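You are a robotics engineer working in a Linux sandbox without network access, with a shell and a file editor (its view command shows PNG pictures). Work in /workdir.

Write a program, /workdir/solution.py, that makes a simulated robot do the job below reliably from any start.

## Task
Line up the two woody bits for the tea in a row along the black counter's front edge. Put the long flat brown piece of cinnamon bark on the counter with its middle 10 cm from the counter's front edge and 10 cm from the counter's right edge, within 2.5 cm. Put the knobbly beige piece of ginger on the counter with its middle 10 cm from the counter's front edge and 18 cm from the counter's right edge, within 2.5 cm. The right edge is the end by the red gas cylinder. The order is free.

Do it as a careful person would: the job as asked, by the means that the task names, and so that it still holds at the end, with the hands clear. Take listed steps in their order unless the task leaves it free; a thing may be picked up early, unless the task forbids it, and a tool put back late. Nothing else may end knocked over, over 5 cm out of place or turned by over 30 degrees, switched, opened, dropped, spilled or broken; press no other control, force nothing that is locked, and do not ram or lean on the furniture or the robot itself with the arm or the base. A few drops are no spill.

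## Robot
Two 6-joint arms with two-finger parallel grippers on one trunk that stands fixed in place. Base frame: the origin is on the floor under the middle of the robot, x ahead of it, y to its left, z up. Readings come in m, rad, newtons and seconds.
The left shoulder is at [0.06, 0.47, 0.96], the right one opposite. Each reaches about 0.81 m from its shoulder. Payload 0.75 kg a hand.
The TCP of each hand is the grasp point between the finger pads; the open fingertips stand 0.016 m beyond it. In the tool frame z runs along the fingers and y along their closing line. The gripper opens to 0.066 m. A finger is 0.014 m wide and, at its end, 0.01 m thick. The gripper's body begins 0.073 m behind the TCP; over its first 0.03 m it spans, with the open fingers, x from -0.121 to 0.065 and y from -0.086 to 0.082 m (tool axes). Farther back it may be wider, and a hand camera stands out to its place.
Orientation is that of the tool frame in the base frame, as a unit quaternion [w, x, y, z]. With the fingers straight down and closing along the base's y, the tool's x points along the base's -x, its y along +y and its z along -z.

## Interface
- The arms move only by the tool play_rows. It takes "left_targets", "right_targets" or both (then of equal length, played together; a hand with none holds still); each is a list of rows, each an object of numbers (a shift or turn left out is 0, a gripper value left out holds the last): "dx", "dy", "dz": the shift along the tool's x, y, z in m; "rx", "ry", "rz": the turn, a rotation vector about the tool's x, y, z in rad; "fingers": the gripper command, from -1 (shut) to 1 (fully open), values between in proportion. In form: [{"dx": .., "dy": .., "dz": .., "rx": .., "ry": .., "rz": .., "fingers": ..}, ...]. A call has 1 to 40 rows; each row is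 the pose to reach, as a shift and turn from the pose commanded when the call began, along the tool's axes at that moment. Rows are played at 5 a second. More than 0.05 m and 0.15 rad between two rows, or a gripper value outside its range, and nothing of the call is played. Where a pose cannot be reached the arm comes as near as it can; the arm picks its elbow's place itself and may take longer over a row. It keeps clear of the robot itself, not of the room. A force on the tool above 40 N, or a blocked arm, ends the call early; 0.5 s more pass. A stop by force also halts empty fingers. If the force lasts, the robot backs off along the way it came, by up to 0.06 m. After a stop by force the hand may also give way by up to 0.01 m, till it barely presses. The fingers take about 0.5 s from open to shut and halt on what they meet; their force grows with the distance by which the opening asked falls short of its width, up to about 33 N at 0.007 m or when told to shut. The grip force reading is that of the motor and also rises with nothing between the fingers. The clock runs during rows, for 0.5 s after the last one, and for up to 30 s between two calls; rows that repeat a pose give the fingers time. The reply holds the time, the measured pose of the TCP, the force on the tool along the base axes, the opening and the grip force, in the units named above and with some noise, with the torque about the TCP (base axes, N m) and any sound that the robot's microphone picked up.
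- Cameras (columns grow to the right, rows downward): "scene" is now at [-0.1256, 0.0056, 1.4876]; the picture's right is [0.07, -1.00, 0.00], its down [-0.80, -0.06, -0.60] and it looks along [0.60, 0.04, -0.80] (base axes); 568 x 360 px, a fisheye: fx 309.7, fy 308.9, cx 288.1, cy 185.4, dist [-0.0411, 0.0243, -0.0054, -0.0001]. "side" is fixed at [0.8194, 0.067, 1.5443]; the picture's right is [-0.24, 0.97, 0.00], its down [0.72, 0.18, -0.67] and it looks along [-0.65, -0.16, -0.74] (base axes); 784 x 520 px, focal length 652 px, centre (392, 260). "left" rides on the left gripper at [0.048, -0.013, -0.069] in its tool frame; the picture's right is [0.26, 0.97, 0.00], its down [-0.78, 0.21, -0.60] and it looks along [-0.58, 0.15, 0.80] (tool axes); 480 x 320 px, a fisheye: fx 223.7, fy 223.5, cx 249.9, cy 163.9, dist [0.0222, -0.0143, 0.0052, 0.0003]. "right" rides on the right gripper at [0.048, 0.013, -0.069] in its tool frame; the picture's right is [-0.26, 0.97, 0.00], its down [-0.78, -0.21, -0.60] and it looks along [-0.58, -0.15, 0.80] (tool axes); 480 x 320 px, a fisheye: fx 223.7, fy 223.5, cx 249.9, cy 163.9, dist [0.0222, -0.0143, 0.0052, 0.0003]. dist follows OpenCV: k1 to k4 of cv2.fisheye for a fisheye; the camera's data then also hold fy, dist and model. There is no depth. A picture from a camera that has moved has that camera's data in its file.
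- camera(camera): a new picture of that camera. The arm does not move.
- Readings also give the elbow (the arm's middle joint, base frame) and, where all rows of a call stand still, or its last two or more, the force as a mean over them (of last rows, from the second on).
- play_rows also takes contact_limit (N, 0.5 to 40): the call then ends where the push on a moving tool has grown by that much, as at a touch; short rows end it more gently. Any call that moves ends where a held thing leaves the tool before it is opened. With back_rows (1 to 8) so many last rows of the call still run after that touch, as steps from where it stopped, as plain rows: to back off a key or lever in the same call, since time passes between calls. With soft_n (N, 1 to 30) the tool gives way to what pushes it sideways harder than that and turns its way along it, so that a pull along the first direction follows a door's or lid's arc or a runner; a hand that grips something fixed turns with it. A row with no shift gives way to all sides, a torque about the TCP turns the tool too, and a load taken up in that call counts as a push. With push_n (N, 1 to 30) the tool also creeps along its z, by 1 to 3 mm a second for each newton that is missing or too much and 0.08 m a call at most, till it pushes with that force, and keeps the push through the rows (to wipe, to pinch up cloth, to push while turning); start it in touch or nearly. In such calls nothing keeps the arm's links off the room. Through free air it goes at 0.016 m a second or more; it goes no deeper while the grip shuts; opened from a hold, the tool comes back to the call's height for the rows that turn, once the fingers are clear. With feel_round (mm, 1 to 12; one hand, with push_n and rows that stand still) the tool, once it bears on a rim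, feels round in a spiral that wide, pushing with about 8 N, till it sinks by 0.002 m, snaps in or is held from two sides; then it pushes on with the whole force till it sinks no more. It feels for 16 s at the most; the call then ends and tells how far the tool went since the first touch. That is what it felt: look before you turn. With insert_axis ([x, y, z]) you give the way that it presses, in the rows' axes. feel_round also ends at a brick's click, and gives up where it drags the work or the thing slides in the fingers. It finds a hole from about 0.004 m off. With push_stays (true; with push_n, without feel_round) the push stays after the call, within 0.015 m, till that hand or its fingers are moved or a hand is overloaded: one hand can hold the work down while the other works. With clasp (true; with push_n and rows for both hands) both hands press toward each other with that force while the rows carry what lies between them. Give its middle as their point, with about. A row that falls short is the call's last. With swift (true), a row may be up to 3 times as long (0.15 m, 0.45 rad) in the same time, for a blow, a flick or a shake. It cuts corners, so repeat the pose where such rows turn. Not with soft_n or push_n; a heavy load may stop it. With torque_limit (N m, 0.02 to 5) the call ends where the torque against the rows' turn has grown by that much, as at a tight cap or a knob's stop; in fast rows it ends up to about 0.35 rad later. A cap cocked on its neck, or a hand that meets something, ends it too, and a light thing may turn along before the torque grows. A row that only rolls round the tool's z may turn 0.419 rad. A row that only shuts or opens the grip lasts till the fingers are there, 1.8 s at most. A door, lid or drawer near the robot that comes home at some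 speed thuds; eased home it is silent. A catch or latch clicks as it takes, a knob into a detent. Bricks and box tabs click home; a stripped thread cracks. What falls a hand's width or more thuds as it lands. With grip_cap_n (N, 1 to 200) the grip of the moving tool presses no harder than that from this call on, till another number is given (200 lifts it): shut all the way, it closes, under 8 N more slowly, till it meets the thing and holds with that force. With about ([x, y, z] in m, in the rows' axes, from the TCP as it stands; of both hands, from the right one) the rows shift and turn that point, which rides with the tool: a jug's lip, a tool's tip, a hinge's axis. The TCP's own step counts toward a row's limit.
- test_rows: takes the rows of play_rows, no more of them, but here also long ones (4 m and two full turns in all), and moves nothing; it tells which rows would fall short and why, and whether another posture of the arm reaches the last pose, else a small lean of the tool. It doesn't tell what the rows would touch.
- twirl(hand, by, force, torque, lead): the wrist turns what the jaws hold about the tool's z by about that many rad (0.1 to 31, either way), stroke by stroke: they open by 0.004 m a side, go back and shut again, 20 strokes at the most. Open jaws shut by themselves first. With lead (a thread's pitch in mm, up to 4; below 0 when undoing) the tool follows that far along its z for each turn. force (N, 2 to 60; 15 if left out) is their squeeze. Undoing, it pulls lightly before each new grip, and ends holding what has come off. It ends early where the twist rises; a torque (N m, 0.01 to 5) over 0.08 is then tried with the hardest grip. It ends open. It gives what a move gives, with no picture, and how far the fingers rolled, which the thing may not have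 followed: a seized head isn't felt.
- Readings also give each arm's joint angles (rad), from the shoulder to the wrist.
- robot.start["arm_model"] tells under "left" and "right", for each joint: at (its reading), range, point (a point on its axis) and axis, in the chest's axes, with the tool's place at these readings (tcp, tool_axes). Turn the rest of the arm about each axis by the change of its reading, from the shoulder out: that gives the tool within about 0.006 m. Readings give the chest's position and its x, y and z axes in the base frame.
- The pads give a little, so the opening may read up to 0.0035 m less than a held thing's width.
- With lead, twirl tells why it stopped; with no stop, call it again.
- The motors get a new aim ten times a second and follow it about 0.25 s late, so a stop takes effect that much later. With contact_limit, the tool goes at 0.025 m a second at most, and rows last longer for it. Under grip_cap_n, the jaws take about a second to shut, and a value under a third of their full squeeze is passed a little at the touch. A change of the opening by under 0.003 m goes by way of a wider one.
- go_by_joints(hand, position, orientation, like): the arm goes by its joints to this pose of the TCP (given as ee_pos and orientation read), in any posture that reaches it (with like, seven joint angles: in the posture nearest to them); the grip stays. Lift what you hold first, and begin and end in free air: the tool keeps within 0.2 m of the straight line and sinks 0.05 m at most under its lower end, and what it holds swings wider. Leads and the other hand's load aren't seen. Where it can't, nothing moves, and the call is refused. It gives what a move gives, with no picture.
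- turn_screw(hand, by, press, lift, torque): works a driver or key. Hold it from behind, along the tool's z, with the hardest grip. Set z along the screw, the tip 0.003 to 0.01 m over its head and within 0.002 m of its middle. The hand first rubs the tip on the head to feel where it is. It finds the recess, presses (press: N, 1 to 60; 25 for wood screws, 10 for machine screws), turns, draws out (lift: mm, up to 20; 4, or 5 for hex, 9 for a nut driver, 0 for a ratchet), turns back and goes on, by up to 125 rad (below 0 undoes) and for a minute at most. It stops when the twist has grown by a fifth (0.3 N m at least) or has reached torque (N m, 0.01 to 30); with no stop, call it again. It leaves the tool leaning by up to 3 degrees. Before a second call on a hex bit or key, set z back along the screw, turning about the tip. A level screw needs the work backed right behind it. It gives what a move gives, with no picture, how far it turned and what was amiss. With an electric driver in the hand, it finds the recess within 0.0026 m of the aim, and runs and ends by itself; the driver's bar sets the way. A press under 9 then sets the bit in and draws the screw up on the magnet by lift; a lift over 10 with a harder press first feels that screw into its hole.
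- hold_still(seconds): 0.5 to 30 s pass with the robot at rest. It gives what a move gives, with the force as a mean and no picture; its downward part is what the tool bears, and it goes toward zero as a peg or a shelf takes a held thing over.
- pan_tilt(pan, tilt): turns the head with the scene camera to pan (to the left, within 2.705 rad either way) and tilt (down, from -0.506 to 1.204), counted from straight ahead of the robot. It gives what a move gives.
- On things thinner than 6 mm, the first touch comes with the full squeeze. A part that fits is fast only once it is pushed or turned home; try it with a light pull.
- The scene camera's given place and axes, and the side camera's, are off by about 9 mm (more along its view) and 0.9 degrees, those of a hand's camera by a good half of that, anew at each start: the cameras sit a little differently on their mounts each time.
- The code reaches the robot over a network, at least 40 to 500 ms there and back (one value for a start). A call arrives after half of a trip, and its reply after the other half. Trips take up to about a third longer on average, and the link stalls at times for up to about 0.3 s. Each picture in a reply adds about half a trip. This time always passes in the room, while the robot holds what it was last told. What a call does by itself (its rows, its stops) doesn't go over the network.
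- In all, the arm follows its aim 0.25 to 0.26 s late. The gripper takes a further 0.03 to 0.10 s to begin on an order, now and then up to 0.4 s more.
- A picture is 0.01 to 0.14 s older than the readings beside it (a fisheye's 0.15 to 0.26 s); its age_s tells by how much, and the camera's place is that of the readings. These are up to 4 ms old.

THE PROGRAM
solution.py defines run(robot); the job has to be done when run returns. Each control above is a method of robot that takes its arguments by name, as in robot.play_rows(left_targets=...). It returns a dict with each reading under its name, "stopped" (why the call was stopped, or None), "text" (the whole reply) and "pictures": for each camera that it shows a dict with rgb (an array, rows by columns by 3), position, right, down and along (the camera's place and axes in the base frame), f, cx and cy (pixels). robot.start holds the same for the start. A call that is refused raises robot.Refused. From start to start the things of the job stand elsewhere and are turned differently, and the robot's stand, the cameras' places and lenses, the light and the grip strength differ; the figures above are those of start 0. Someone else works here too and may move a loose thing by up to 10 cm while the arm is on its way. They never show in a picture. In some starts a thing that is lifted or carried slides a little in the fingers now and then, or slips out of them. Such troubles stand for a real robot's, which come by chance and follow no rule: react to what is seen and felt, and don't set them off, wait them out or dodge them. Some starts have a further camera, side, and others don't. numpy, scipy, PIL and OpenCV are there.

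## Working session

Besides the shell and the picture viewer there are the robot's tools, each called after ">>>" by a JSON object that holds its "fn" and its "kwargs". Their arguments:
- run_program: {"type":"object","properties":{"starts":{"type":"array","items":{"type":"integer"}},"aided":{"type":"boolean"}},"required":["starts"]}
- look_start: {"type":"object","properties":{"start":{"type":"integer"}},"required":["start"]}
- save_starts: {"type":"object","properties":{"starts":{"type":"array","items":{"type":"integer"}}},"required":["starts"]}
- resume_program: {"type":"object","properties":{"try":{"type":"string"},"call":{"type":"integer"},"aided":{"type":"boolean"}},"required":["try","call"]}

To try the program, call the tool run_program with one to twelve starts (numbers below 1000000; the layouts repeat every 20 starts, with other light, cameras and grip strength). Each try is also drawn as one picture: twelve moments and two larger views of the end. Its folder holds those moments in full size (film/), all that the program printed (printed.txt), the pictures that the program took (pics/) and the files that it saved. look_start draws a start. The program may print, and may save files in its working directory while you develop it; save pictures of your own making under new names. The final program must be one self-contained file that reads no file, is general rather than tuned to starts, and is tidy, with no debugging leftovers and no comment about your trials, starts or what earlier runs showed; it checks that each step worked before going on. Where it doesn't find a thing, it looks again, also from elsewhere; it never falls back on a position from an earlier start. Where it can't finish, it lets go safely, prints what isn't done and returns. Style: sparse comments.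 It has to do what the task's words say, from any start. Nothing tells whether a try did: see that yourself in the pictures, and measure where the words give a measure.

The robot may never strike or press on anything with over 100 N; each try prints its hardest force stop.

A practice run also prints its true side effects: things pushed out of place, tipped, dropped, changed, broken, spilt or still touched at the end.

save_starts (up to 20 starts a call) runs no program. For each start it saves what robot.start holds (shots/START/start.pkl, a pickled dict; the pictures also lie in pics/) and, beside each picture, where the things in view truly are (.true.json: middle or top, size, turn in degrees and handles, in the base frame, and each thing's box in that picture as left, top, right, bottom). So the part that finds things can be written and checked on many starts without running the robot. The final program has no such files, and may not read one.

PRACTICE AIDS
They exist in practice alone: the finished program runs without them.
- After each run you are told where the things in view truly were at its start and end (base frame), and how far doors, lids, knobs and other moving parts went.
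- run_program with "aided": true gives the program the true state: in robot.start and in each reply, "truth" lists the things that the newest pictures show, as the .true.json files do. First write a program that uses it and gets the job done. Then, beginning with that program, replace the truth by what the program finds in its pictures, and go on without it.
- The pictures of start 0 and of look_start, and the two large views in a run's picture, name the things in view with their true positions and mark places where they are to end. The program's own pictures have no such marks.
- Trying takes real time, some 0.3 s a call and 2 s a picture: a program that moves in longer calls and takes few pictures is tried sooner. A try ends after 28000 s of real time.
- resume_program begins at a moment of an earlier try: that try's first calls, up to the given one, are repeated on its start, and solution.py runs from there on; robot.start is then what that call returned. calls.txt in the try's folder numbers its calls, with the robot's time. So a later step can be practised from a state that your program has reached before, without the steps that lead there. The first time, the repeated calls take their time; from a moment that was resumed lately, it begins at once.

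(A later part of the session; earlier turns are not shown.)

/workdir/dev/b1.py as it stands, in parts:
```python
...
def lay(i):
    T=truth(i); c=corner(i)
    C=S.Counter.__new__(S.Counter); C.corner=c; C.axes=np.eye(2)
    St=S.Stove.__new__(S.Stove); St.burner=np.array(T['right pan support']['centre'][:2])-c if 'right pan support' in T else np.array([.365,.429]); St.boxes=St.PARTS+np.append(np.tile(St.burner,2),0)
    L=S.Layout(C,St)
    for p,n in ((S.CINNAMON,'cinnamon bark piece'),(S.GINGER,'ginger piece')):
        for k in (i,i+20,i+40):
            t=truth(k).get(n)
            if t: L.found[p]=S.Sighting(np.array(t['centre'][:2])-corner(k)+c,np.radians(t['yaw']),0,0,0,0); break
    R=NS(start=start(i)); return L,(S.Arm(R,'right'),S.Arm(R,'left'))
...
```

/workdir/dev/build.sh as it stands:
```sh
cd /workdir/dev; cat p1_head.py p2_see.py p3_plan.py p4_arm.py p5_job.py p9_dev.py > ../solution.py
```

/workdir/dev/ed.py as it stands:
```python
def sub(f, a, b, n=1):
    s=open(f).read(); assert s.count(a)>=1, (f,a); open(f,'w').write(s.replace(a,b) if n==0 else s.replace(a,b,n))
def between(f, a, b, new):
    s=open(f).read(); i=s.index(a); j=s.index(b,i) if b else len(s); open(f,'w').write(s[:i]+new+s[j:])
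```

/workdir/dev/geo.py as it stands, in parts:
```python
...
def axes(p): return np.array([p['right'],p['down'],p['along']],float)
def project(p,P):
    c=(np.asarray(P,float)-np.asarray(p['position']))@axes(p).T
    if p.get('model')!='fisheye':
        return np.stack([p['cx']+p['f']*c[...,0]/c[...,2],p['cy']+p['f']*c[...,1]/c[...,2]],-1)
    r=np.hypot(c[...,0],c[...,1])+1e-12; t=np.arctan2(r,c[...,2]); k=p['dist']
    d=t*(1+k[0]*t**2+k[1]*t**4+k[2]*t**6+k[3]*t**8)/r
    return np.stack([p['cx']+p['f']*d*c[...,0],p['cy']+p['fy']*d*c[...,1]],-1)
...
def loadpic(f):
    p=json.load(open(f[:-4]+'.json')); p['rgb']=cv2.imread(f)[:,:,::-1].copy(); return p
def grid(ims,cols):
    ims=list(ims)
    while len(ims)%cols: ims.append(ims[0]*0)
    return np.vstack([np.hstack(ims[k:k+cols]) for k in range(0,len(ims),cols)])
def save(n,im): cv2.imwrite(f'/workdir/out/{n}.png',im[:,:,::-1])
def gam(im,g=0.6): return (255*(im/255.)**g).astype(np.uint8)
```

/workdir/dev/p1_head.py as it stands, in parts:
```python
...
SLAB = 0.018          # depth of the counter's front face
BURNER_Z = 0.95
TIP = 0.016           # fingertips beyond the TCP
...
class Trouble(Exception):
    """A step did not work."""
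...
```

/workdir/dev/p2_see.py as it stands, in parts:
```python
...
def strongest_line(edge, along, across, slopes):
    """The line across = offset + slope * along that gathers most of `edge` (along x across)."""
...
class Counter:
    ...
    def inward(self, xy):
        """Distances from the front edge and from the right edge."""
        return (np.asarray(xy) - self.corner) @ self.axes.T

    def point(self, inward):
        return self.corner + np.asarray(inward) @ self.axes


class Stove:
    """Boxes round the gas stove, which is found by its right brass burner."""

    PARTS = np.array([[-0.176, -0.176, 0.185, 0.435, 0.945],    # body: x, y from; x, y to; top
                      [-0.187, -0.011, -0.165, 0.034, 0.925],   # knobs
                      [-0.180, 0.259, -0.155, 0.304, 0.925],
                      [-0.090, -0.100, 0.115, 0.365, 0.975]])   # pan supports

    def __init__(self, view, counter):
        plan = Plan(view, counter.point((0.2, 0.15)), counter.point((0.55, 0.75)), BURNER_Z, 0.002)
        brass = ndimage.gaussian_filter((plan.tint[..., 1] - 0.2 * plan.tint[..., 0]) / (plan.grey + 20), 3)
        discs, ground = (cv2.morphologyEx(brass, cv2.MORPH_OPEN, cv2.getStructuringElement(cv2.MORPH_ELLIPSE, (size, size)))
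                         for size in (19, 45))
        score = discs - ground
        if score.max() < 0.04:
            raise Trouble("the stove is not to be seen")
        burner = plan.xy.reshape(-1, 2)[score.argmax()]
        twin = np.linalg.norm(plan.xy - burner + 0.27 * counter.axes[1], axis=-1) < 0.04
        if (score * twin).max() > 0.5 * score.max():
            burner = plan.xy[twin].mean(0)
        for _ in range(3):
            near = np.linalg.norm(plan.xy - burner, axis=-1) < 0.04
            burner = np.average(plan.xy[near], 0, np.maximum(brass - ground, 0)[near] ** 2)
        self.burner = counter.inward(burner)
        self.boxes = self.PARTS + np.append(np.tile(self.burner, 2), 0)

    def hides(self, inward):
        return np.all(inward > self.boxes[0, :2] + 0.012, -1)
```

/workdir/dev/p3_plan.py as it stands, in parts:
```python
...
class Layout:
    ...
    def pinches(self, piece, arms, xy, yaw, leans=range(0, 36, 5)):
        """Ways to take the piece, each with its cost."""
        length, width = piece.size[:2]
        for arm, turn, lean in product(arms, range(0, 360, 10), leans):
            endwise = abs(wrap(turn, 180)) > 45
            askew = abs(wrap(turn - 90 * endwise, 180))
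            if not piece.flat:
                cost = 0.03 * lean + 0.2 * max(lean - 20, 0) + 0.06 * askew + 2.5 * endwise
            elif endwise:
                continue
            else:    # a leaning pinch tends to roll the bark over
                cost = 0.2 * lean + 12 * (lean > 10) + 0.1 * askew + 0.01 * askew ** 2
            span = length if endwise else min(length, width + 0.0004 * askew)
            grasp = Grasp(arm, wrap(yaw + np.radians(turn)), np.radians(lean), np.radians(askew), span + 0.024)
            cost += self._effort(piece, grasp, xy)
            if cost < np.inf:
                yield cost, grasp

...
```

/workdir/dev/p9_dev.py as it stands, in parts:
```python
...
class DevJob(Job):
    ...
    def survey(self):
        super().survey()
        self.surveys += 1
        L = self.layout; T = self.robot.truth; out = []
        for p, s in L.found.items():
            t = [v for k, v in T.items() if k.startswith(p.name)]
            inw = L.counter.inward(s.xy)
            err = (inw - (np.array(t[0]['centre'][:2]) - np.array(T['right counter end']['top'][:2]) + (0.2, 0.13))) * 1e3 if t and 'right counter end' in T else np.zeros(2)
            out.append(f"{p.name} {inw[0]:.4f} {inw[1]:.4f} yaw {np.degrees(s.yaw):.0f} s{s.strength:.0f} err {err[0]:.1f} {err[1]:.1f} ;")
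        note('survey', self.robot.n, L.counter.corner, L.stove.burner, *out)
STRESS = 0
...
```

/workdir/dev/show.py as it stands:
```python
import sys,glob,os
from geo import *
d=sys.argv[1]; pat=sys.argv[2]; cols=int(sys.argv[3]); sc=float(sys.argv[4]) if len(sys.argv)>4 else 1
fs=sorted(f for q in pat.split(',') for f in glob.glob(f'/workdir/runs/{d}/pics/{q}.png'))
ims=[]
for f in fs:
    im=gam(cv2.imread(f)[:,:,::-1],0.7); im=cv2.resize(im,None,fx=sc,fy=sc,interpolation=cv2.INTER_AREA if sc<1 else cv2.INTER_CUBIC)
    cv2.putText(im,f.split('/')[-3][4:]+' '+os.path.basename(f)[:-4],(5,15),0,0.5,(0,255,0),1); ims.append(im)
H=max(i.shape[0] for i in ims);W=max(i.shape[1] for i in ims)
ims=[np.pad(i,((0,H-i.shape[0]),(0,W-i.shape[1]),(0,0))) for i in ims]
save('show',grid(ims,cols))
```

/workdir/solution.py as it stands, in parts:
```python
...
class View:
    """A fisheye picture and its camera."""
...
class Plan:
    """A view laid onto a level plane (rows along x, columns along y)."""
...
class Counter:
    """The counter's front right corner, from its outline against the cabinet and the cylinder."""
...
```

>>> {"fn": "run_program", "kwargs": {"starts": [61,67,73,77,64,66], "aided": true}}

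```text
start 61: the program ran to its end; ended at 413 s after 299 calls; force stops 0; side effects: none; picture: runs/017_start61/film.png
truly, at the start (base frame, m): cinnamon bark piece middle [0.339, 0.185, 0.852], turned -70.0 degrees; right counter end top [0.4, -0.02, 0.85], turned -90.0 degrees; ginger piece middle [0.411, 0.021, 0.857], turned 129.0 degrees; right burner knob middle [0.387, 0.297, 0.906], turned to 0.0 degrees (shut 0.0, open 165.0); right pan support middle [0.565, 0.279, 0.953], turned -92.0 degrees; gas stove middle [0.559, 0.406, 0.906], turned -92.0 degrees; left burner knob middle [0.395, 0.566, 0.906], turned to 0.0 degrees (shut 0.0, open 165.0); left pan support middle [0.573, 0.549, 0.953], turned -92.0 degrees
truly, at the end (base frame, m): cinnamon bark piece middle [0.302, -0.05, 0.852], turned -67.0 degrees; right counter end top [0.4, -0.02, 0.85], turned -90.0 degrees; ginger piece middle [0.302, 0.03, 0.857], turned 117.0 degrees; right pan support middle [0.565, 0.279, 0.953], turned -92.0 degrees; right burner knob middle [0.387, 0.297, 0.906], turned to 0.0 degrees (shut 0.0, open 165.0); gas stove middle [0.559, 0.406, 0.906], turned -92.0 degrees; left pan support middle [0.573, 0.549, 0.953], turned -92.0 degrees; left burner knob middle [0.395, 0.566, 0.906], turned to 0.0 degrees (shut 0.0, open 165.0); gas hose middle [0.679, -0.189, 0.743]
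truly, parts that move: right burner knob turns from 0 (shut) to 165 (open) degrees: 0 at the start, 0 to 0 on the way, 0 at the end; left burner knob turns from 0 (shut) to 165 (open) degrees: 0 at the start, 0 to 0 on the way, 0 at the end; right pantry cupboard door turns from 0 (shut) to 108 (open) degrees: 0 at the start, 0 to 0 on the way, 0 at the end
the left hand does not see the cinnamon; looking again
stopped in row 3 (right hand): the held thing left the tool; the commanded pose is now the measured one; looking again
The cinnamon lies 0.3 cm from its place.
The ginger lies 0.3 cm from its place.

start 67: the program ran to its end; ended at 308 s after 236 calls; force stops 0; side effects: none; picture: runs/017_start67/film.png
truly, at the start (base frame, m): cinnamon bark piece middle [0.386, 0.191, 0.852], turned -70.0 degrees; right counter end top [0.45, -0.02, 0.85], turned -90.0 degrees; ginger piece middle [0.409, -0.005, 0.857], turned -11.0 degrees; right burner knob middle [0.437, 0.297, 0.906], turned to 0.0 degrees (shut 0.0, open 165.0); right pan support middle [0.615, 0.279, 0.953], turned -92.0 degrees; gas stove middle [0.609, 0.406, 0.906], turned -92.0 degrees; left burner knob middle [0.445, 0.567, 0.906], turned to 0.0 degrees (shut 0.0, open 165.0)
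truly, at the end (base frame, m): cinnamon bark piece middle [0.349, -0.065, 0.852], turned -63.0 degrees; right counter end top [0.45, -0.02, 0.85], turned -90.0 degrees; ginger piece middle [0.345, 0.024, 0.857], turned -17.0 degrees; right burner knob middle [0.437, 0.297, 0.906], turned to 0.0 degrees (shut 0.0, open 165.0); right pan support middle [0.615, 0.279, 0.953], turned -92.0 degrees; gas stove middle [0.609, 0.406, 0.906], turned -92.0 degrees; left pan support middle [0.623, 0.549, 0.953], turned -92.0 degrees; left burner knob middle [0.445, 0.567, 0.906], turned to 0.0 degrees (shut 0.0, open 165.0); marble pestle middle [0.435, 0.74, 0.865], turned -134.0 degrees
truly, parts that move: right burner knob turns from 0 (shut) to 165 (open) degrees: 0 at the start, 0 to 0 on the way, 0 at the end; left burner knob turns from 0 (shut) to 165 (open) degrees: 0 at the start, 0 to 0 on the way, 0 at the end; right pantry cupboard door turns from 0 (shut) to 108 (open) degrees: 0 at the start, 0 to 0 on the way, 0 at the end
the right hand does not see the ginger; looking again
The cinnamon lies 0.9 cm from its place.
The ginger lies 0.3 cm from its place.

start 73: the program ran to its end; ended at 149 s after 96 calls; force stops 0; side effects: none; picture: runs/017_start73/film.png
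truly, at the start (base frame, m): cinnamon bark piece middle [0.382, 0.177, 0.852], turned -70.0 degrees; right counter end top [0.45, -0.07, 0.85], turned -90.0 degrees; ginger piece middle [0.411, -0.058, 0.857], turned 151.0 degrees; right burner knob middle [0.437, 0.247, 0.906], turned to 0.0 degrees (shut 0.0, open 165.0); right pan support middle [0.615, 0.229, 0.953], turned -92.0 degrees; gas stove middle [0.609, 0.356, 0.906], turned -92.0 degrees; left burner knob middle [0.445, 0.517, 0.906], turned to 0.0 degrees (shut 0.0, open 165.0)
truly, at the end (base frame, m): cinnamon bark piece middle [0.382, 0.177, 0.852], turned -70.0 degrees; right counter end top [0.45, -0.07, 0.85], turned -90.0 degrees; ginger piece middle [0.326, -0.039, 0.857], turned 173.0 degrees; right burner knob middle [0.437, 0.247, 0.906], turned to 0.0 degrees (shut 0.0, open 165.0); right pan support middle [0.615, 0.229, 0.953], turned -92.0 degrees; gas stove middle [0.609, 0.356, 0.906], turned -92.0 degrees; left burner knob middle [0.445, 0.517, 0.906], turned to 0.0 degrees (shut 0.0, open 165.0); left pan support middle [0.623, 0.499, 0.953], turned -92.0 degrees; marble pestle middle [0.435, 0.69, 0.865], turned -134.0 degrees; gas hose middle [0.729, -0.238, 0.743]
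truly, parts that move: right burner knob turns from 0 (shut) to 165 (open) degrees: 0 at the start, 0 to 0 on the way, 0 at the end; left burner knob turns from 0 (shut) to 165 (open) degrees: 0 at the start, 0 to 0 on the way, 0 at the end; right pantry cupboard door turns from 0 (shut) to 108 (open) degrees: 0 at the start, 0 to 0 on the way, 0 at the end
Not done: the cinnamon lies 29.1 cm from its place.
The ginger lies 0.4 cm from its place.

start 77: the program ran to its end; ended at 345 s after 283 calls; force stops 0; side effects: none; picture: runs/017_start77/film.png
truly, at the start (base frame, m): cinnamon bark piece middle [0.285, 0.262, 0.852], turned -70.0 degrees; right counter end top [0.4, -0.02, 0.85], turned -90.0 degrees; ginger piece middle [0.396, 0.073, 0.857], turned -68.0 degrees; right burner knob middle [0.387, 0.297, 0.906], turned to 0.0 degrees (shut 0.0, open 165.0); right pan support middle [0.565, 0.279, 0.953], turned -92.0 degrees; gas stove middle [0.559, 0.406, 0.906], turned -92.0 degrees; left burner knob middle [0.395, 0.566, 0.906], turned to 0.0 degrees (shut 0.0, open 165.0); left pan support middle [0.573, 0.549, 0.953], turned -92.0 degrees
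truly, at the end (base frame, m): cinnamon bark piece middle [0.301, -0.052, 0.852], turned -75.0 degrees; right counter end top [0.4, -0.02, 0.85], turned -90.0 degrees; ginger piece middle [0.304, 0.03, 0.857], turned -52.0 degrees; right pan support middle [0.565, 0.279, 0.953], turned -92.0 degrees; right burner knob middle [0.387, 0.297, 0.906], turned to 0.0 degrees (shut 0.0, open 165.0); gas stove middle [0.559, 0.406, 0.906], turned -92.0 degrees; left pan support middle [0.573, 0.549, 0.953], turned -92.0 degrees; left burner knob middle [0.395, 0.566, 0.906], turned to 0.0 degrees (shut 0.0, open 165.0); gas hose middle [0.679, -0.189, 0.743]
truly, parts that move: right burner knob turns from 0 (shut) to 165 (open) degrees: 0 at the start, 0 to 0 on the way, 0 at the end; left burner knob turns from 0 (shut) to 165 (open) degrees: 0 at the start, 0 to 0 on the way, 0 at the end; right pantry cupboard door turns from 0 (shut) to 108 (open) degrees: 0 at the start, 0 to 0 on the way, 0 at the end
The cinnamon lies 0.2 cm from its place.
The ginger lies 0.4 cm from its place.

start 64: the program ran to its end; ended at 436 s after 278 calls; force stops 0; side effects: none; picture: runs/017_start64/film.png
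truly, at the start (base frame, m): cinnamon bark piece middle [0.333, 0.077, 0.852], turned -70.0 degrees; right counter end top [0.4, -0.02, 0.85], turned -90.0 degrees; ginger piece middle [0.369, -0.104, 0.857], turned -69.0 degrees; right burner knob middle [0.387, 0.297, 0.906], turned to 0.0 degrees (shut 0.0, open 165.0); right pan support middle [0.565, 0.279, 0.953], turned -92.0 degrees; gas stove middle [0.559, 0.406, 0.906], turned -92.0 degrees; left burner knob middle [0.395, 0.567, 0.906], turned to 0.0 degrees (shut 0.0, open 165.0); left pan support middle [0.573, 0.549, 0.953], turned -92.0 degrees
truly, at the end (base frame, m): cinnamon bark piece middle [0.302, -0.052, 0.852], turned -67.0 degrees; right counter end top [0.4, -0.02, 0.85], turned -90.0 degrees; ginger piece middle [0.289, 0.032, 0.857], turned -108.0 degrees; right pan support middle [0.565, 0.279, 0.953], turned -92.0 degrees; right burner knob middle [0.387, 0.297, 0.906], turned to 0.0 degrees (shut 0.0, open 165.0); gas stove middle [0.559, 0.406, 0.906], turned -92.0 degrees; left pan support middle [0.573, 0.549, 0.953], turned -92.0 degrees; left burner knob middle [0.395, 0.567, 0.906], turned to 0.0 degrees (shut 0.0, open 165.0); gas hose middle [0.679, -0.188, 0.743]
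truly, parts that move: right burner knob turns from 0 (shut) to 165 (open) degrees: 0 at the start, 0 to 0 on the way, 0 at the end; left burner knob turns from 0 (shut) to 165 (open) degrees: 0 at the start, 0 to 0 on the way, 0 at the end; right pantry cupboard door turns from 0 (shut) to 108 (open) degrees: 0 at the start, 0 to 0 on the way, 0 at the end; gas regulator switch turns from 0 (shut) to 90 (open) degrees: 90 at the start, 90 to 90 on the way, 90 at the end
the cinnamon has moved; looking again
The cinnamon lies 0.4 cm from its place.
The ginger lies 0.9 cm from its place.

start 66: the program ran to its end; ended at 412 s after 275 calls; force stops 0; side effects: none; picture: runs/017_start66/film.png
truly, at the start (base frame, m): cinnamon bark piece middle [0.271, 0.27, 0.852], turned -70.0 degrees; right counter end top [0.4, -0.02, 0.85], turned -90.0 degrees; ginger piece middle [0.382, 0.047, 0.857], turned 75.0 degrees; right burner knob middle [0.387, 0.297, 0.906], turned to 0.0 degrees (shut 0.0, open 165.0); right pan support middle [0.565, 0.279, 0.953], turned -92.0 degrees; gas stove middle [0.559, 0.406, 0.906], turned -92.0 degrees; left burner knob middle [0.395, 0.567, 0.906], turned to 0.0 degrees (shut 0.0, open 165.0); left pan support middle [0.573, 0.549, 0.953], turned -92.0 degrees; gas hose middle [0.679, -0.188, 0.743]
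truly, at the end (base frame, m): cinnamon bark piece middle [0.3, -0.053, 0.852], turned -70.0 degrees; right counter end top [0.4, -0.02, 0.85], turned -90.0 degrees; ginger piece middle [0.301, 0.031, 0.857], turned 62.0 degrees; right pan support middle [0.565, 0.279, 0.953], turned -92.0 degrees; right burner knob middle [0.387, 0.297, 0.906], turned to 0.0 degrees (shut 0.0, open 165.0); gas stove middle [0.559, 0.406, 0.906], turned -92.0 degrees; left pan support middle [0.573, 0.549, 0.953], turned -92.0 degrees; left burner knob middle [0.395, 0.567, 0.906], turned to 0.0 degrees (shut 0.0, open 165.0); gas hose middle [0.679, -0.188, 0.743]
truly, parts that move: right burner knob turns from 0 (shut) to 165 (open) degrees: 0 at the start, 0 to 0 on the way, 0 at the end; left burner knob turns from 0 (shut) to 165 (open) degrees: 0 at the start, 0 to 0 on the way, 0 at the end; right pantry cupboard door turns from 0 (shut) to 108 (open) degrees: 0 at the start, 0 to 0 on the way, 0 at the end
the left hand does not see the ginger; looking again
The cinnamon lies 0.1 cm from its place.
The ginger lies 0.4 cm from its place.
```

```bash
cd /workdir/dev; python summ.py 017 | grep -v FAKE | cut -c1-170; grep -v -E '^(look|touch)' /workdir/runs/017_start73/notes.txt | cut -c1-200;  grep -E '^(survey|FAKE)' /workdir/runs/017_start6[467]/notes.txt | cut -c19-190 | grep -v 'cinnamon 0.[01][09]'
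```

```text
017_start61 F20 
   cLr10 
   TROUBLE the left hand does not see the cinnamon
   gRw20' 
   MOVED 103 ginger p [0.411, 0.021, 0.857] 129.0 -> [0.415, 0.018, 0.857] 103.0 5
  (17) 
   STOP 105 stopped in row 3 (right hand): the held thing left the tool; the commanded pose is now the [8.4, 8.9, 4.4]
   TROUBLE stopped in row 3 (right hand): the held thing left the tool; the commanded pose is now the measured on
   cLr20~180 cLw10(7) gRw20(26)
017_start64 F19 
   cRw5 
   TROUBLE the cinnamon has moved
   cLr5~0~0~0 cLw0(6) cRw0(7) gRw5(20)
017_start66 F23 
   gLw0 
   TROUBLE the left hand does not see the ginger
   MISSING survey 64 [ 0.2035 -0.1555] [0.3592 0.4353] cinnamon 0.0475 0.4238 yaw 110 s65 err -23.5 3.8 ;
   cLw0(7) cRw0(7) gRw20'(20)
017_start67 F20 
   gRw15 
   TROUBLE the right hand does not see the ginger
   cLr10~0~0 cLw0 
   MOVED 137 cinnamon [0.331, 0.18, 0.852] -76.0 -> [0.326, 0.178, 0.852] -76.0 0
  (7) gRw20(26)
017_start73 F13 
   gRw15(26)
017_start77 F26 
   cLr5~0 cLw0(7) cRw0(6) gRw25 
   MOVED 253 ginger p [0.396, 0.073, 0.857] -68.0 -> [0.402, 0.069, 0.857] -68.0 0
  (26)
cinnamon goal err mean [1.4 4.3] sd [2.5 2. ] max [6. 8.] 5
ginger goal err mean [5.1 5.8] sd [7.1 6.5] max [20.4 19. ] 6
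{('c', 'rake', False): [3, 1], ('g', 'wide', True): [5, 2], ('c', 'rake', True): [1, 0], ('c', 'wide', False): [8, 1], ('g', 'wide', False): [1, 1]}
FAKE cinnamon [-0.0069 -0.0514]
FAKE ginger [0.026  0.0177]
survey 9 [ 0.232  -0.1942] [0.3369 0.4273] cinnamon 0.1212 0.3180 yaw 111 s16 err -10.8 -59.0 ; ginger 0.1869 0.1612 yaw 165 s35 err 25.9 19.2 ;
grasp ginger right [75.0307 15.    ] wide cost 3.1918 room 0.0444 to [0.1  0.18] [ 75.0307 -15.    ]
tilt [-1.0368  1.2074 -0.115 ] scatter 0.0001 [ 0.4106 -0.0539] [[ 0.4122 -0.0523] yaw 147 24x18 h0.65 s72] [ 0.4124 -0.0773  0.9355]
tilt [-0.2138  1.3289  1.1818] scatter 0.0008 [ 0.4099 -0.052 ] [[ 0.4101 -0.0525] yaw 150 23x18 h0.64 s65] [ 0.4081 -0.0597  0.8853]
floor 0.852 0.8527
down [ 0.4109 -0.0496  0.8545] -0.0011 -0.0009
shut [ 0.4067 -0.0478  0.8541] 0.026 [-0.0132 -0.0143]
placed [ 0.3246 -0.0289  0.8552] [ 0.3245 -0.0285] 0.0258
tilt [-0.0092 -2.9401  0.8557] scatter 0.0002 [0.3786 0.1909] [[0.3682 0.1894] yaw 110 38x7 h0.37 s40] [0.2929 0.1832 1.0054]
tilt [-1.3053  1.2326  0.2092] scatter 0.0001 [ 0.3202 -0.0312] [[ 0.3196 -0.0283] yaw 167 23x18 h0.65 s83] [ 0.3044 -0.0587  0.9977]
survey 96 [ 0.232  -0.1942] [0.3388 0.4285] cinnamon 0.1358 0.3891 yaw 111 s40 err 3.8 12.1 ; ginger 0.0964 0.1800 yaw 166 s83 err 20.4 19.0 ;
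start64/notes.txt:FAKE cinnamon [ 0.0006 -0.0531]
start64/notes.txt:FAKE ginger [-0.0162  0.0453]
start64/notes.txt:survey 9 [ 0.2182 -0.1649] [0.3663 0.4402] cinnamon 0.1342 0.1780 yaw 113 s19 err 1.2 -49.0 ; ginger 0.1603 0.0918 yaw 131 s36 err -8.7 45.8 ;
start64/notes.txt:survey 40 [ 0.2182 -0.1649] [0.3659 0.4396] cinnamon 0.1258 0.2261 yaw 113 s59 err -7.2 -0.9 ; ginger 0.1624 0.0431 yaw 130 s58 err -6.6 -2.9 ;
start64/notes.txt:survey 100 [ 0.217  -0.1645] [0.3727 0.4405] cinnamon 0.0698 0.2090 yaw 112 s24 err 0.8 3.0 ; ginger 0.1755 0.0453 yaw 135 s37 err 6.5 -0.7 ;
start64/notes.txt:survey 154 [ 0.217  -0.1645] [0.372  0.4404] cinnamon 0.0710 0.1574 yaw 113 s25 err 1.0 3.4 ; ginger 0.1755 0.0453 yaw 134 s37 err 6.5 -0.7 ;
start66/notes.txt:FAKE cinnamon [0.0906 0.0281]
start66/notes.txt:FAKE ginger [-0.079  0.053]
start66/notes.txt:survey 9 [ 0.2045 -0.156 ] [0.358  0.4354] cinnamon 0.1571 0.4525 yaw 110 s19 err 86.1 32.5 ; ginger 0.1013 0.2497 yaw 61 s29 err -80.7 52.7 ;
start66/notes.txt:survey 64 [ 0.2035 -0.1555] [0.3592 0.4353] cinnamon 0.0475 0.4238 yaw 110 s65 err -23.5 3.8 ;
start66/notes.txt:survey 121 [ 0.2045 -0.156 ] [0.3576 0.4362] cinnamon 0.0889 0.1587 yaw 109 s23 err -1.1 3.7 ; ginger 0.1820 0.1990 yaw 56 s28 err 0.0 2.0 ;
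start67/notes.txt:FAKE cinnamon [-0.0586 -0.04  ]
start67/notes.txt:FAKE ginger [-0.0576 -0.0478]
start67/notes.txt:survey 9 [ 0.2493 -0.1564] [0.3662 0.4603] cinnamon 0.0805 0.3163 yaw 110 s18 err -55.5 -24.7 ; ginger 0.1102 0.1050 yaw 175 s36 err -48.8 -40.0 ;
start67/notes.txt:survey 48 [ 0.2483 -0.1564] [0.3687 0.4605] cinnamon 0.1254 0.3410 yaw 104 s53 err -10.6 0.0 ; ginger 0.1512 0.1656 yaw 175 s68 err -7.8 20.6 ;
start67/notes.txt:survey 107 [ 0.2493 -0.1564] [0.3679 0.4604] cinnamon 0.0812 0.3455 yaw 102 s22 err 0.2 15.5 ; ginger 0.1660 0.1546 yaw 175 s40 err 7.0 9.6 ;
```

```bash
cd /workdir/dev; cat > b3.py <<'EOF'
import sys; sys.path.insert(0,'/workdir')
from geo import *
import solution as S
ims=[]
for r in ('013_start20','015_start27','015_start0','014_start19','017_start73','017_start67','016_start28','014_start47','014_start33','012_start4','014_start15','017_start77'):
    p=loadpic(f'/workdir/runs/{r}/pics/010_scene.png'); v=S.View(p); C=S.Counter(v)
    plan=S.Plan(v,C.corner+(0.06,0.15),C.corner+(0.36,0.65),0.935,0.0015)
    uv=v.project(np.dstack([plan.xy,np.full(plan.xy.shape[:2],0.935)])).astype(np.float32)
    ims.append(gam(cv2.remap(p['rgb'],uv[...,0],uv[...,1],cv2.INTER_CUBIC),0.7)[::-1,::-1])
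save('show',grid(ims,3))
EOF
python b3.py
```

```text
Traceback (most recent call last):
  File "/workdir/dev/b3.py", line 6, in <module>
    p=loadpic(f'/workdir/runs/{r}/pics/010_scene.png'); v=S.View(p); C=S.Counter(v)
  File "/workdir/dev/geo.py", line 33, in loadpic
    p=json.load(open(f[:-4]+'.json')); p['rgb']=cv2.imread(f)[:,:,::-1].copy(); return p
                ~~~~^^^^^^^^^^^^^^^^
FileNotFoundError: [Errno 2] No such file or directory: '/workdir/runs/012_start4/pics/010_scene.json'
```

View /workdir/out/show.png

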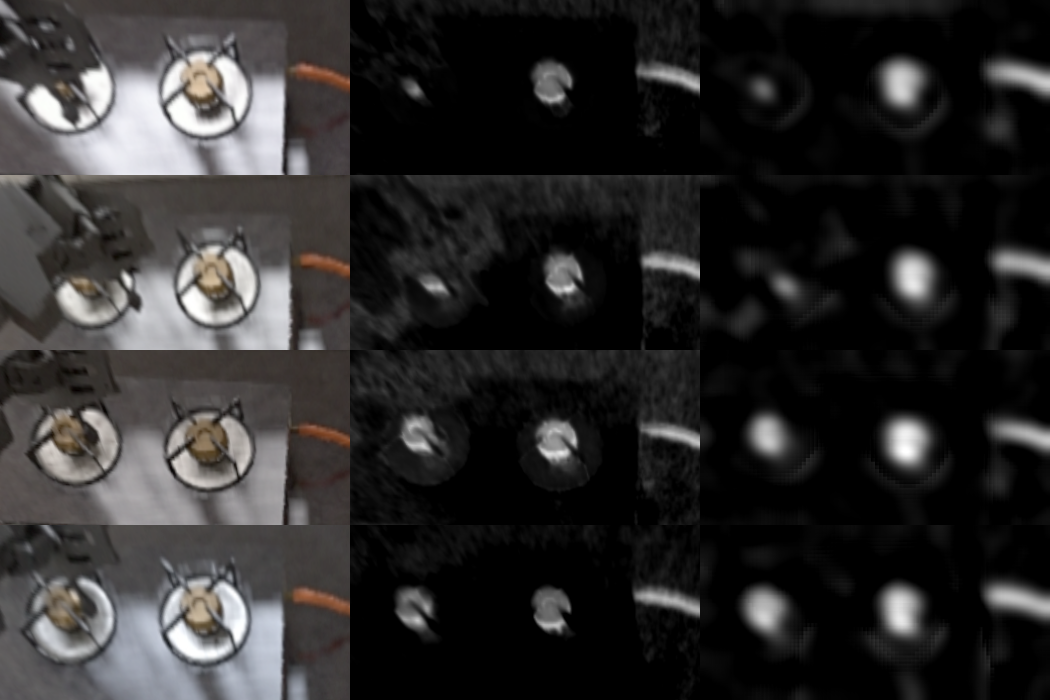

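```bash
cd /workdir/dev; sed -i "s/012_start4/014_start12/" b3.py; python b3.py && echo ok
```

```text
Traceback (most recent call last):
  File "/workdir/dev/b3.py", line 10, in <module>
    save('show',grid(ims,3))
                ~~~~^^^^^^^
  File "/workdir/dev/geo.py", line 37, in grid
    return np.vstack([np.hstack(ims[k:k+cols]) for k in range(0,len(ims),cols)])
                      ~~~~~~~~~^^^^^^^^^^^^^^^
ValueError: all the input array dimensions except for the concatenation axis must match exactly, but along dimension 0, the array at index 0 has size 201 and the array at index 1 has size 200
```

View /workdir/out/show.png

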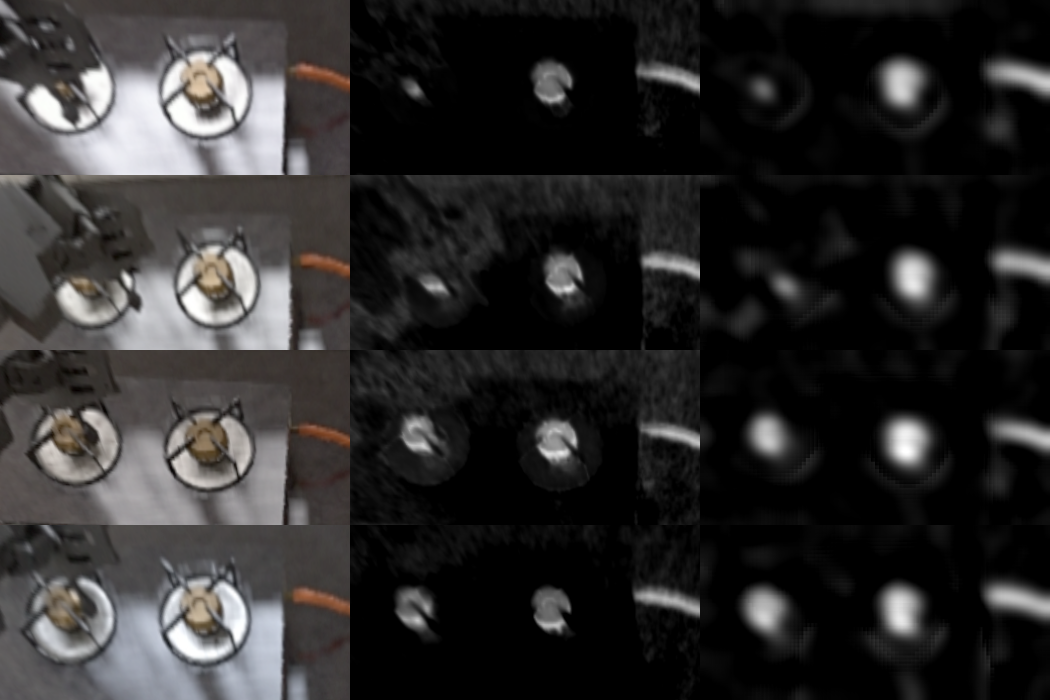

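```bash
cd /workdir/dev; sed -i "s/0.7)\[::-1,::-1\])/0.7)[:200,:330][::-1,::-1])/" b3.py; python b3.py && echo ok
```

```text
ok
```

View /workdir/out/show.png

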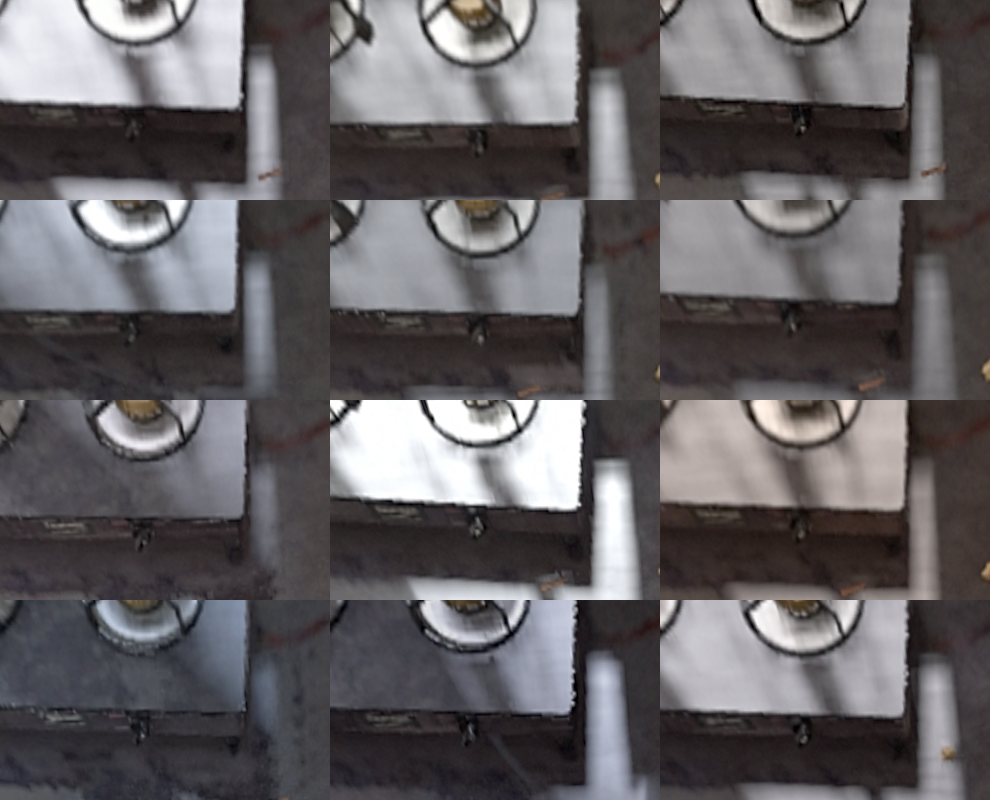

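```bash
cd /workdir/dev; python - <<'EOF'
from ed import *
between('p2_see.py','class Stove','    def hides','''class Stove:
    """Boxes round the gas stove, placed by the front right corner of its steel top."""

    PARTS = np.array([[0.0, 0.0, 0.360, 0.610, 0.945],        # body: x, y from; x, y to; top
                      [-0.011, 0.165, 0.010, 0.210, 0.925],   # knobs
                      [-0.004, 0.435, 0.020, 0.480, 0.925],
                      [0.086, 0.075, 0.290, 0.540, 0.975]])   # pan supports

    def __init__(self, view, counter):
        guess = self._burner(view, counter) - (0.175, 0.17) @ counter.axes
        plan = Plan(view, guess - 0.04, guess + 0.18, STEEL_Z, 0.001)
        xs, ys = plan.xy[:, 0, 0], plan.xy[0, :, 1]
        to_front, to_right = (ndimage.gaussian_filter(np.log(plan.grey + 10), 2.5, order=order)
                              for order in ((1, 0), (0, 1)))
        across, along, slopes = slice(0, 80), slice(70, None, 2), np.arange(-0.12, 0.121, 0.01)
        firm, front, slope = strongest_line(to_front[across, along].T, ys[along], xs[across], slopes)
        firm_too, right, lean = strongest_line(to_right[along, across], xs[along], ys[across], slopes)
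        corner = np.linalg.solve([[1, -slope], [-lean, 1]], [front, right])
        self.dbg = firm, firm_too, *(corner - guess)
        self.corner = counter.inward(corner if min(firm, firm_too) > 0.01 else guess)
        self.boxes = self.PARTS + np.append(np.tile(self.corner, 2), 0)

    @staticmethod
    def _burner(view, counter):
        """The right one of the two brass burners."""
        plan = Plan(view, counter.point((0.2, 0.15)), counter.point((0.55, 0.75)), BURNER_Z, 0.002)
        brass = ndimage.gaussian_filter((plan.tint[..., 1] - 0.2 * plan.tint[..., 0]) / (plan.grey + 20), 3)
        discs, ground = (cv2.morphologyEx(brass, cv2.MORPH_OPEN, cv2.getStructuringElement(cv2.MORPH_ELLIPSE, size))
                         for size in ((19, 19), (45, 45)))
        score = discs - ground
        if score.max() < 0.04:
            raise Trouble("the stove is not to be seen")
        burner = plan.xy.reshape(-1, 2)[score.argmax()]
        twin = np.linalg.norm(plan.xy - burner + 0.27 * counter.axes[1], axis=-1) < 0.04
        if (score * twin).max() > 0.5 * score.max():
            burner = plan.xy[twin].mean(0)
        for _ in range(3):
            near = np.linalg.norm(plan.xy - burner, axis=-1) < 0.04
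            burner = np.average(plan.xy[near], 0, (brass - ground)[near] ** 2)
        return burner

''')
sub('p1_head.py','BURNER_Z = 0.95','STEEL_Z, BURNER_Z = 0.935, 0.95')
sub('p9_dev.py','L.stove.burner','L.stove.corner')
sub('b1.py',"St.burner=np.array(T['right pan support']['centre'][:2])-c if 'right pan support' in T else np.array([.365,.429]); St.boxes=St.PARTS+np.append(np.tile(St.burner,2),0)","St.boxes=St.PARTS+np.append(np.tile([.186,.26],2),0)")
EOF
sh build.sh; cat > b4.py <<'EOF'
import sys,re; sys.path.insert(0,'/workdir')
from geo import *
import solution as S
out=[]
for d in sorted(glob.glob('/workdir/runs/0[12]*')):
    fs=sorted(glob.glob(d+'/pics/*_scene.png'))[1:2]
    try: m=re.search(r'survey .*? cinnamon \S+ \S+ yaw \S+ s\S+ err (\S+) (\S+)',open(d+'/notes.txt').read())
    except: continue
    if not m or '017_' in d: e=(np.nan,np.nan)
    else: e=(float(m[1]),float(m[2]))
    for f in fs:
        v=S.View(loadpic(f)); C=S.Counter(v); st=S.Stove(v,C)
        out.append([*st.corner*1e3,*(st.corner*1e3-e),*np.array(st.dbg)*1e3])
out=np.array(out); print(len(out)); print(np.round([np.nanmean(out,0),np.nanstd(out,0),np.nanmin(out,0),np.nanmax(out,0)],1))
EOF
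python b4.py; python - <<'EOF'
import glob,re,numpy as np
for f in sorted(glob.glob('/workdir/runs/01[2-9]*/notes.txt')):
    cur=None
    for l in open(f):
        w=l.split()
        if not w: continue
        if w[0]=='grasp': m=re.match(r'grasp (\w)\w+ (\w)\w+ \[\s*(\S+)\s+(\S+)\s*\]',l); cur=[f.split('/')[-2][1:].replace('start',''),m[2],float(m[4])] if m[1]=='g' else None; off=wd=None
        elif cur and w[0]=='down': off=float(w[-2])*1e3
        elif cur and w[0]=='shut': wd=1e3*float(re.search(r'\] (\S+) \[',l)[1])
        elif cur and wd and w[0] in('placed','TROUBLE'):
            print(f"{'OK' if w[0]=='placed' else 'SLIP '+cur[0]} l{cur[2]:.0f} o{off:.0f} w{wd:.0f}"+(f'>{float(w[-1])*1e3:.0f}' if w[0]=='placed' and abs(float(w[-1])*1e3-wd)>1.5 else ''),end=' | '); cur=None
EOF
```

```text
44
[[183.5 280.3 184.2 277.  142.3 183.1   2.8  13. ]
 [  4.7   4.6   2.6   2.2  32.7  33.9   5.7   4.5]
 [172.9 270.2 179.6 273.4  62.3  99.   -9.9   0.9]
 [191.  292.5 189.4 280.8 193.3 231.1  14.6  21.9]]
OK l5 o-2 w20 | OK l10 o-1 w20 | OK l5 o-1 w19 | OK l10 o-2 w20 | OK l10 o-3 w26 | OK l10 o-1 w21 | OK l20 o-3 w20 | OK l30 o-2 w20 | OK l0 o0 w26 | OK l5 o-0 w19 | SLIP 12_2 l30 o-4 w12 | OK l30 o-3 w17 | OK l15 o3 w17 | OK l5 o0 w20 | SLIP 12_4 l10 o-0 w23 | OK l35 o-3 w24 | OK l10 o2 w17 | OK l25 o2 w17 | OK l25 o-3 w22 | OK l10 o-2 w21 | OK l20 o-3 w19 | OK l5 o-1 w20 | SLIP 12_5 l15 o-0 w27 | OK l15 o-2 w21 | OK l5 o-1 w20 | OK l20 o0 w20 | SLIP 12_6 l25 o2 w21 | OK l25 o2 w14 | OK l5 o-1 w17>15 | OK l25 o-0 w15 | OK l0 o-1 w25 | OK l15 o-2 w17 | OK l0 o-1 w17>15 | OK l0 o-0 w20 | OK l5 o1 w20 | SLIP 12_8 l25 o-2 w19 | SLIP 12_8 l25 o-1 w14 | OK l5 o2 w20 | SLIP 13_10 l20 o1 w21 | OK l30 o-2 w13 | OK l30 o-4 w24 | OK l0 o-0 w20 | OK l10 o-4 w20 | OK l5 o-2 w20 | OK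 l20 o2 w20 | OK l10 o-2 w20 | OK l15 o-0 w20 | OK l0 o-3 w20 | OK l20 o-0 w20 | SLIP 14_26 l20 o1 w17 | OK l30 o1 w20 | OK l15 o-0 w25 | OK l10 o1 w21 | OK l10 o-0 w20 | OK l20 o-1 w26 | OK l15 o-2 w21 | OK l0 o-3 w20 | OK l10 o-1 w21 | OK l5 o-3 w22 | OK l15 o1 w20 | SLIP 15_27 l20 o2 w19 | OK l15 o2 w26 | OK l20 o-2 w26 | SLIP 17_61 l20 o-1 w17 | OK l20 o-1 w26 | OK l5 o3 w20 | OK l20 o-2 w20 | OK l20 o-1 w26 | OK l15 o-1 w26 | OK l25 o-0 w26 | 
```

```bash
cd /workdir/dev; python - <<'EOF'
from ed import *
between('p2_see.py','    PARTS = np','    def __init__(self, view, counter)','''    PARTS = np.array([[0.0, -0.005, 0.360, 0.590, 0.940],     # body: x, y from; x, y to; top
                      [-0.011, 0.148, 0.010, 0.192, 0.925],   # knobs
                      [-0.004, 0.418, 0.020, 0.462, 0.925],
                      [0.086, 0.055, 0.290, 0.520, 0.975]])   # pan supports

''')
sub('p2_see.py','(0.175, 0.17) @','(0.172, 0.157) @')
sub('p2_see.py',"        self.dbg = firm, firm_too, *(corner - guess)\n",'')
sub('p2_see.py',"min(firm, firm_too) > 0.01 else","min(firm, firm_too) > 0.02 else")
sub('p3_plan.py','0.03 * lean + 0.2 * max(lean - 20, 0)','0.03 * lean + 0.08 * max(lean - 10, 0) + 0.12 * max(lean - 20, 0)')
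sub('b1.py','[.186,.26]','[.184,.277]')
EOF
sh build.sh; sed -n '/TROUBLE/,/^survey/p' ../runs/017_start66/notes.txt | cut -c1-150; ls ../runs/017_start66/pics/0[0-8]*.png | xargs -n1 basename | tr '\n' ' '
```

```text
TROUBLE the left hand does not see the ginger
look c 0.26244 0.22596 1.05895 0.19827 0.21671 1.13444 0.05728 0.03996 -0.27944
look c 0.26238 0.22262 1.00664 0.19855 0.21434 1.08197 0.05786 0.04498 -0.22697
tilt [ 2.8387 -1.0217  0.1779] scatter 0.0002 [0.2595 0.2672] [[0.2564 0.2593] yaw 110 42x8 h0.35 s65] [0.2624 0.2226 1.0066]
look g 0.27269 -0.01986 1.06681 0.21029 -0.00405 1.14085 0.15255 0.06627 -0.28185
survey 64 [ 0.2035 -0.1555] [0.3592 0.4353] cinnamon 0.0475 0.4238 yaw 110 s65 err -23.5 3.8 ;
000_left.png 000_right.png 000_scene.png 000_side.png 003_right.png 007_left.png 010_scene.png 015_left.png 016_left.png 024_scene.png 027_scene.png 030_scene.png 034_right.png 035_right.png 047_left.png 050_left.png 055_right.png 057_right.png 058_right.png 070_left.png 071_left.png 076_left.png 077_left.png 084_left.png 086_left.png 088_left.png 
```

```bash
cd /workdir/dev; python show.py 017_start66 '055_r*,057_r*,027_s*,030_s*' 2 0.9 && echo ok
```

```text
ok
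```

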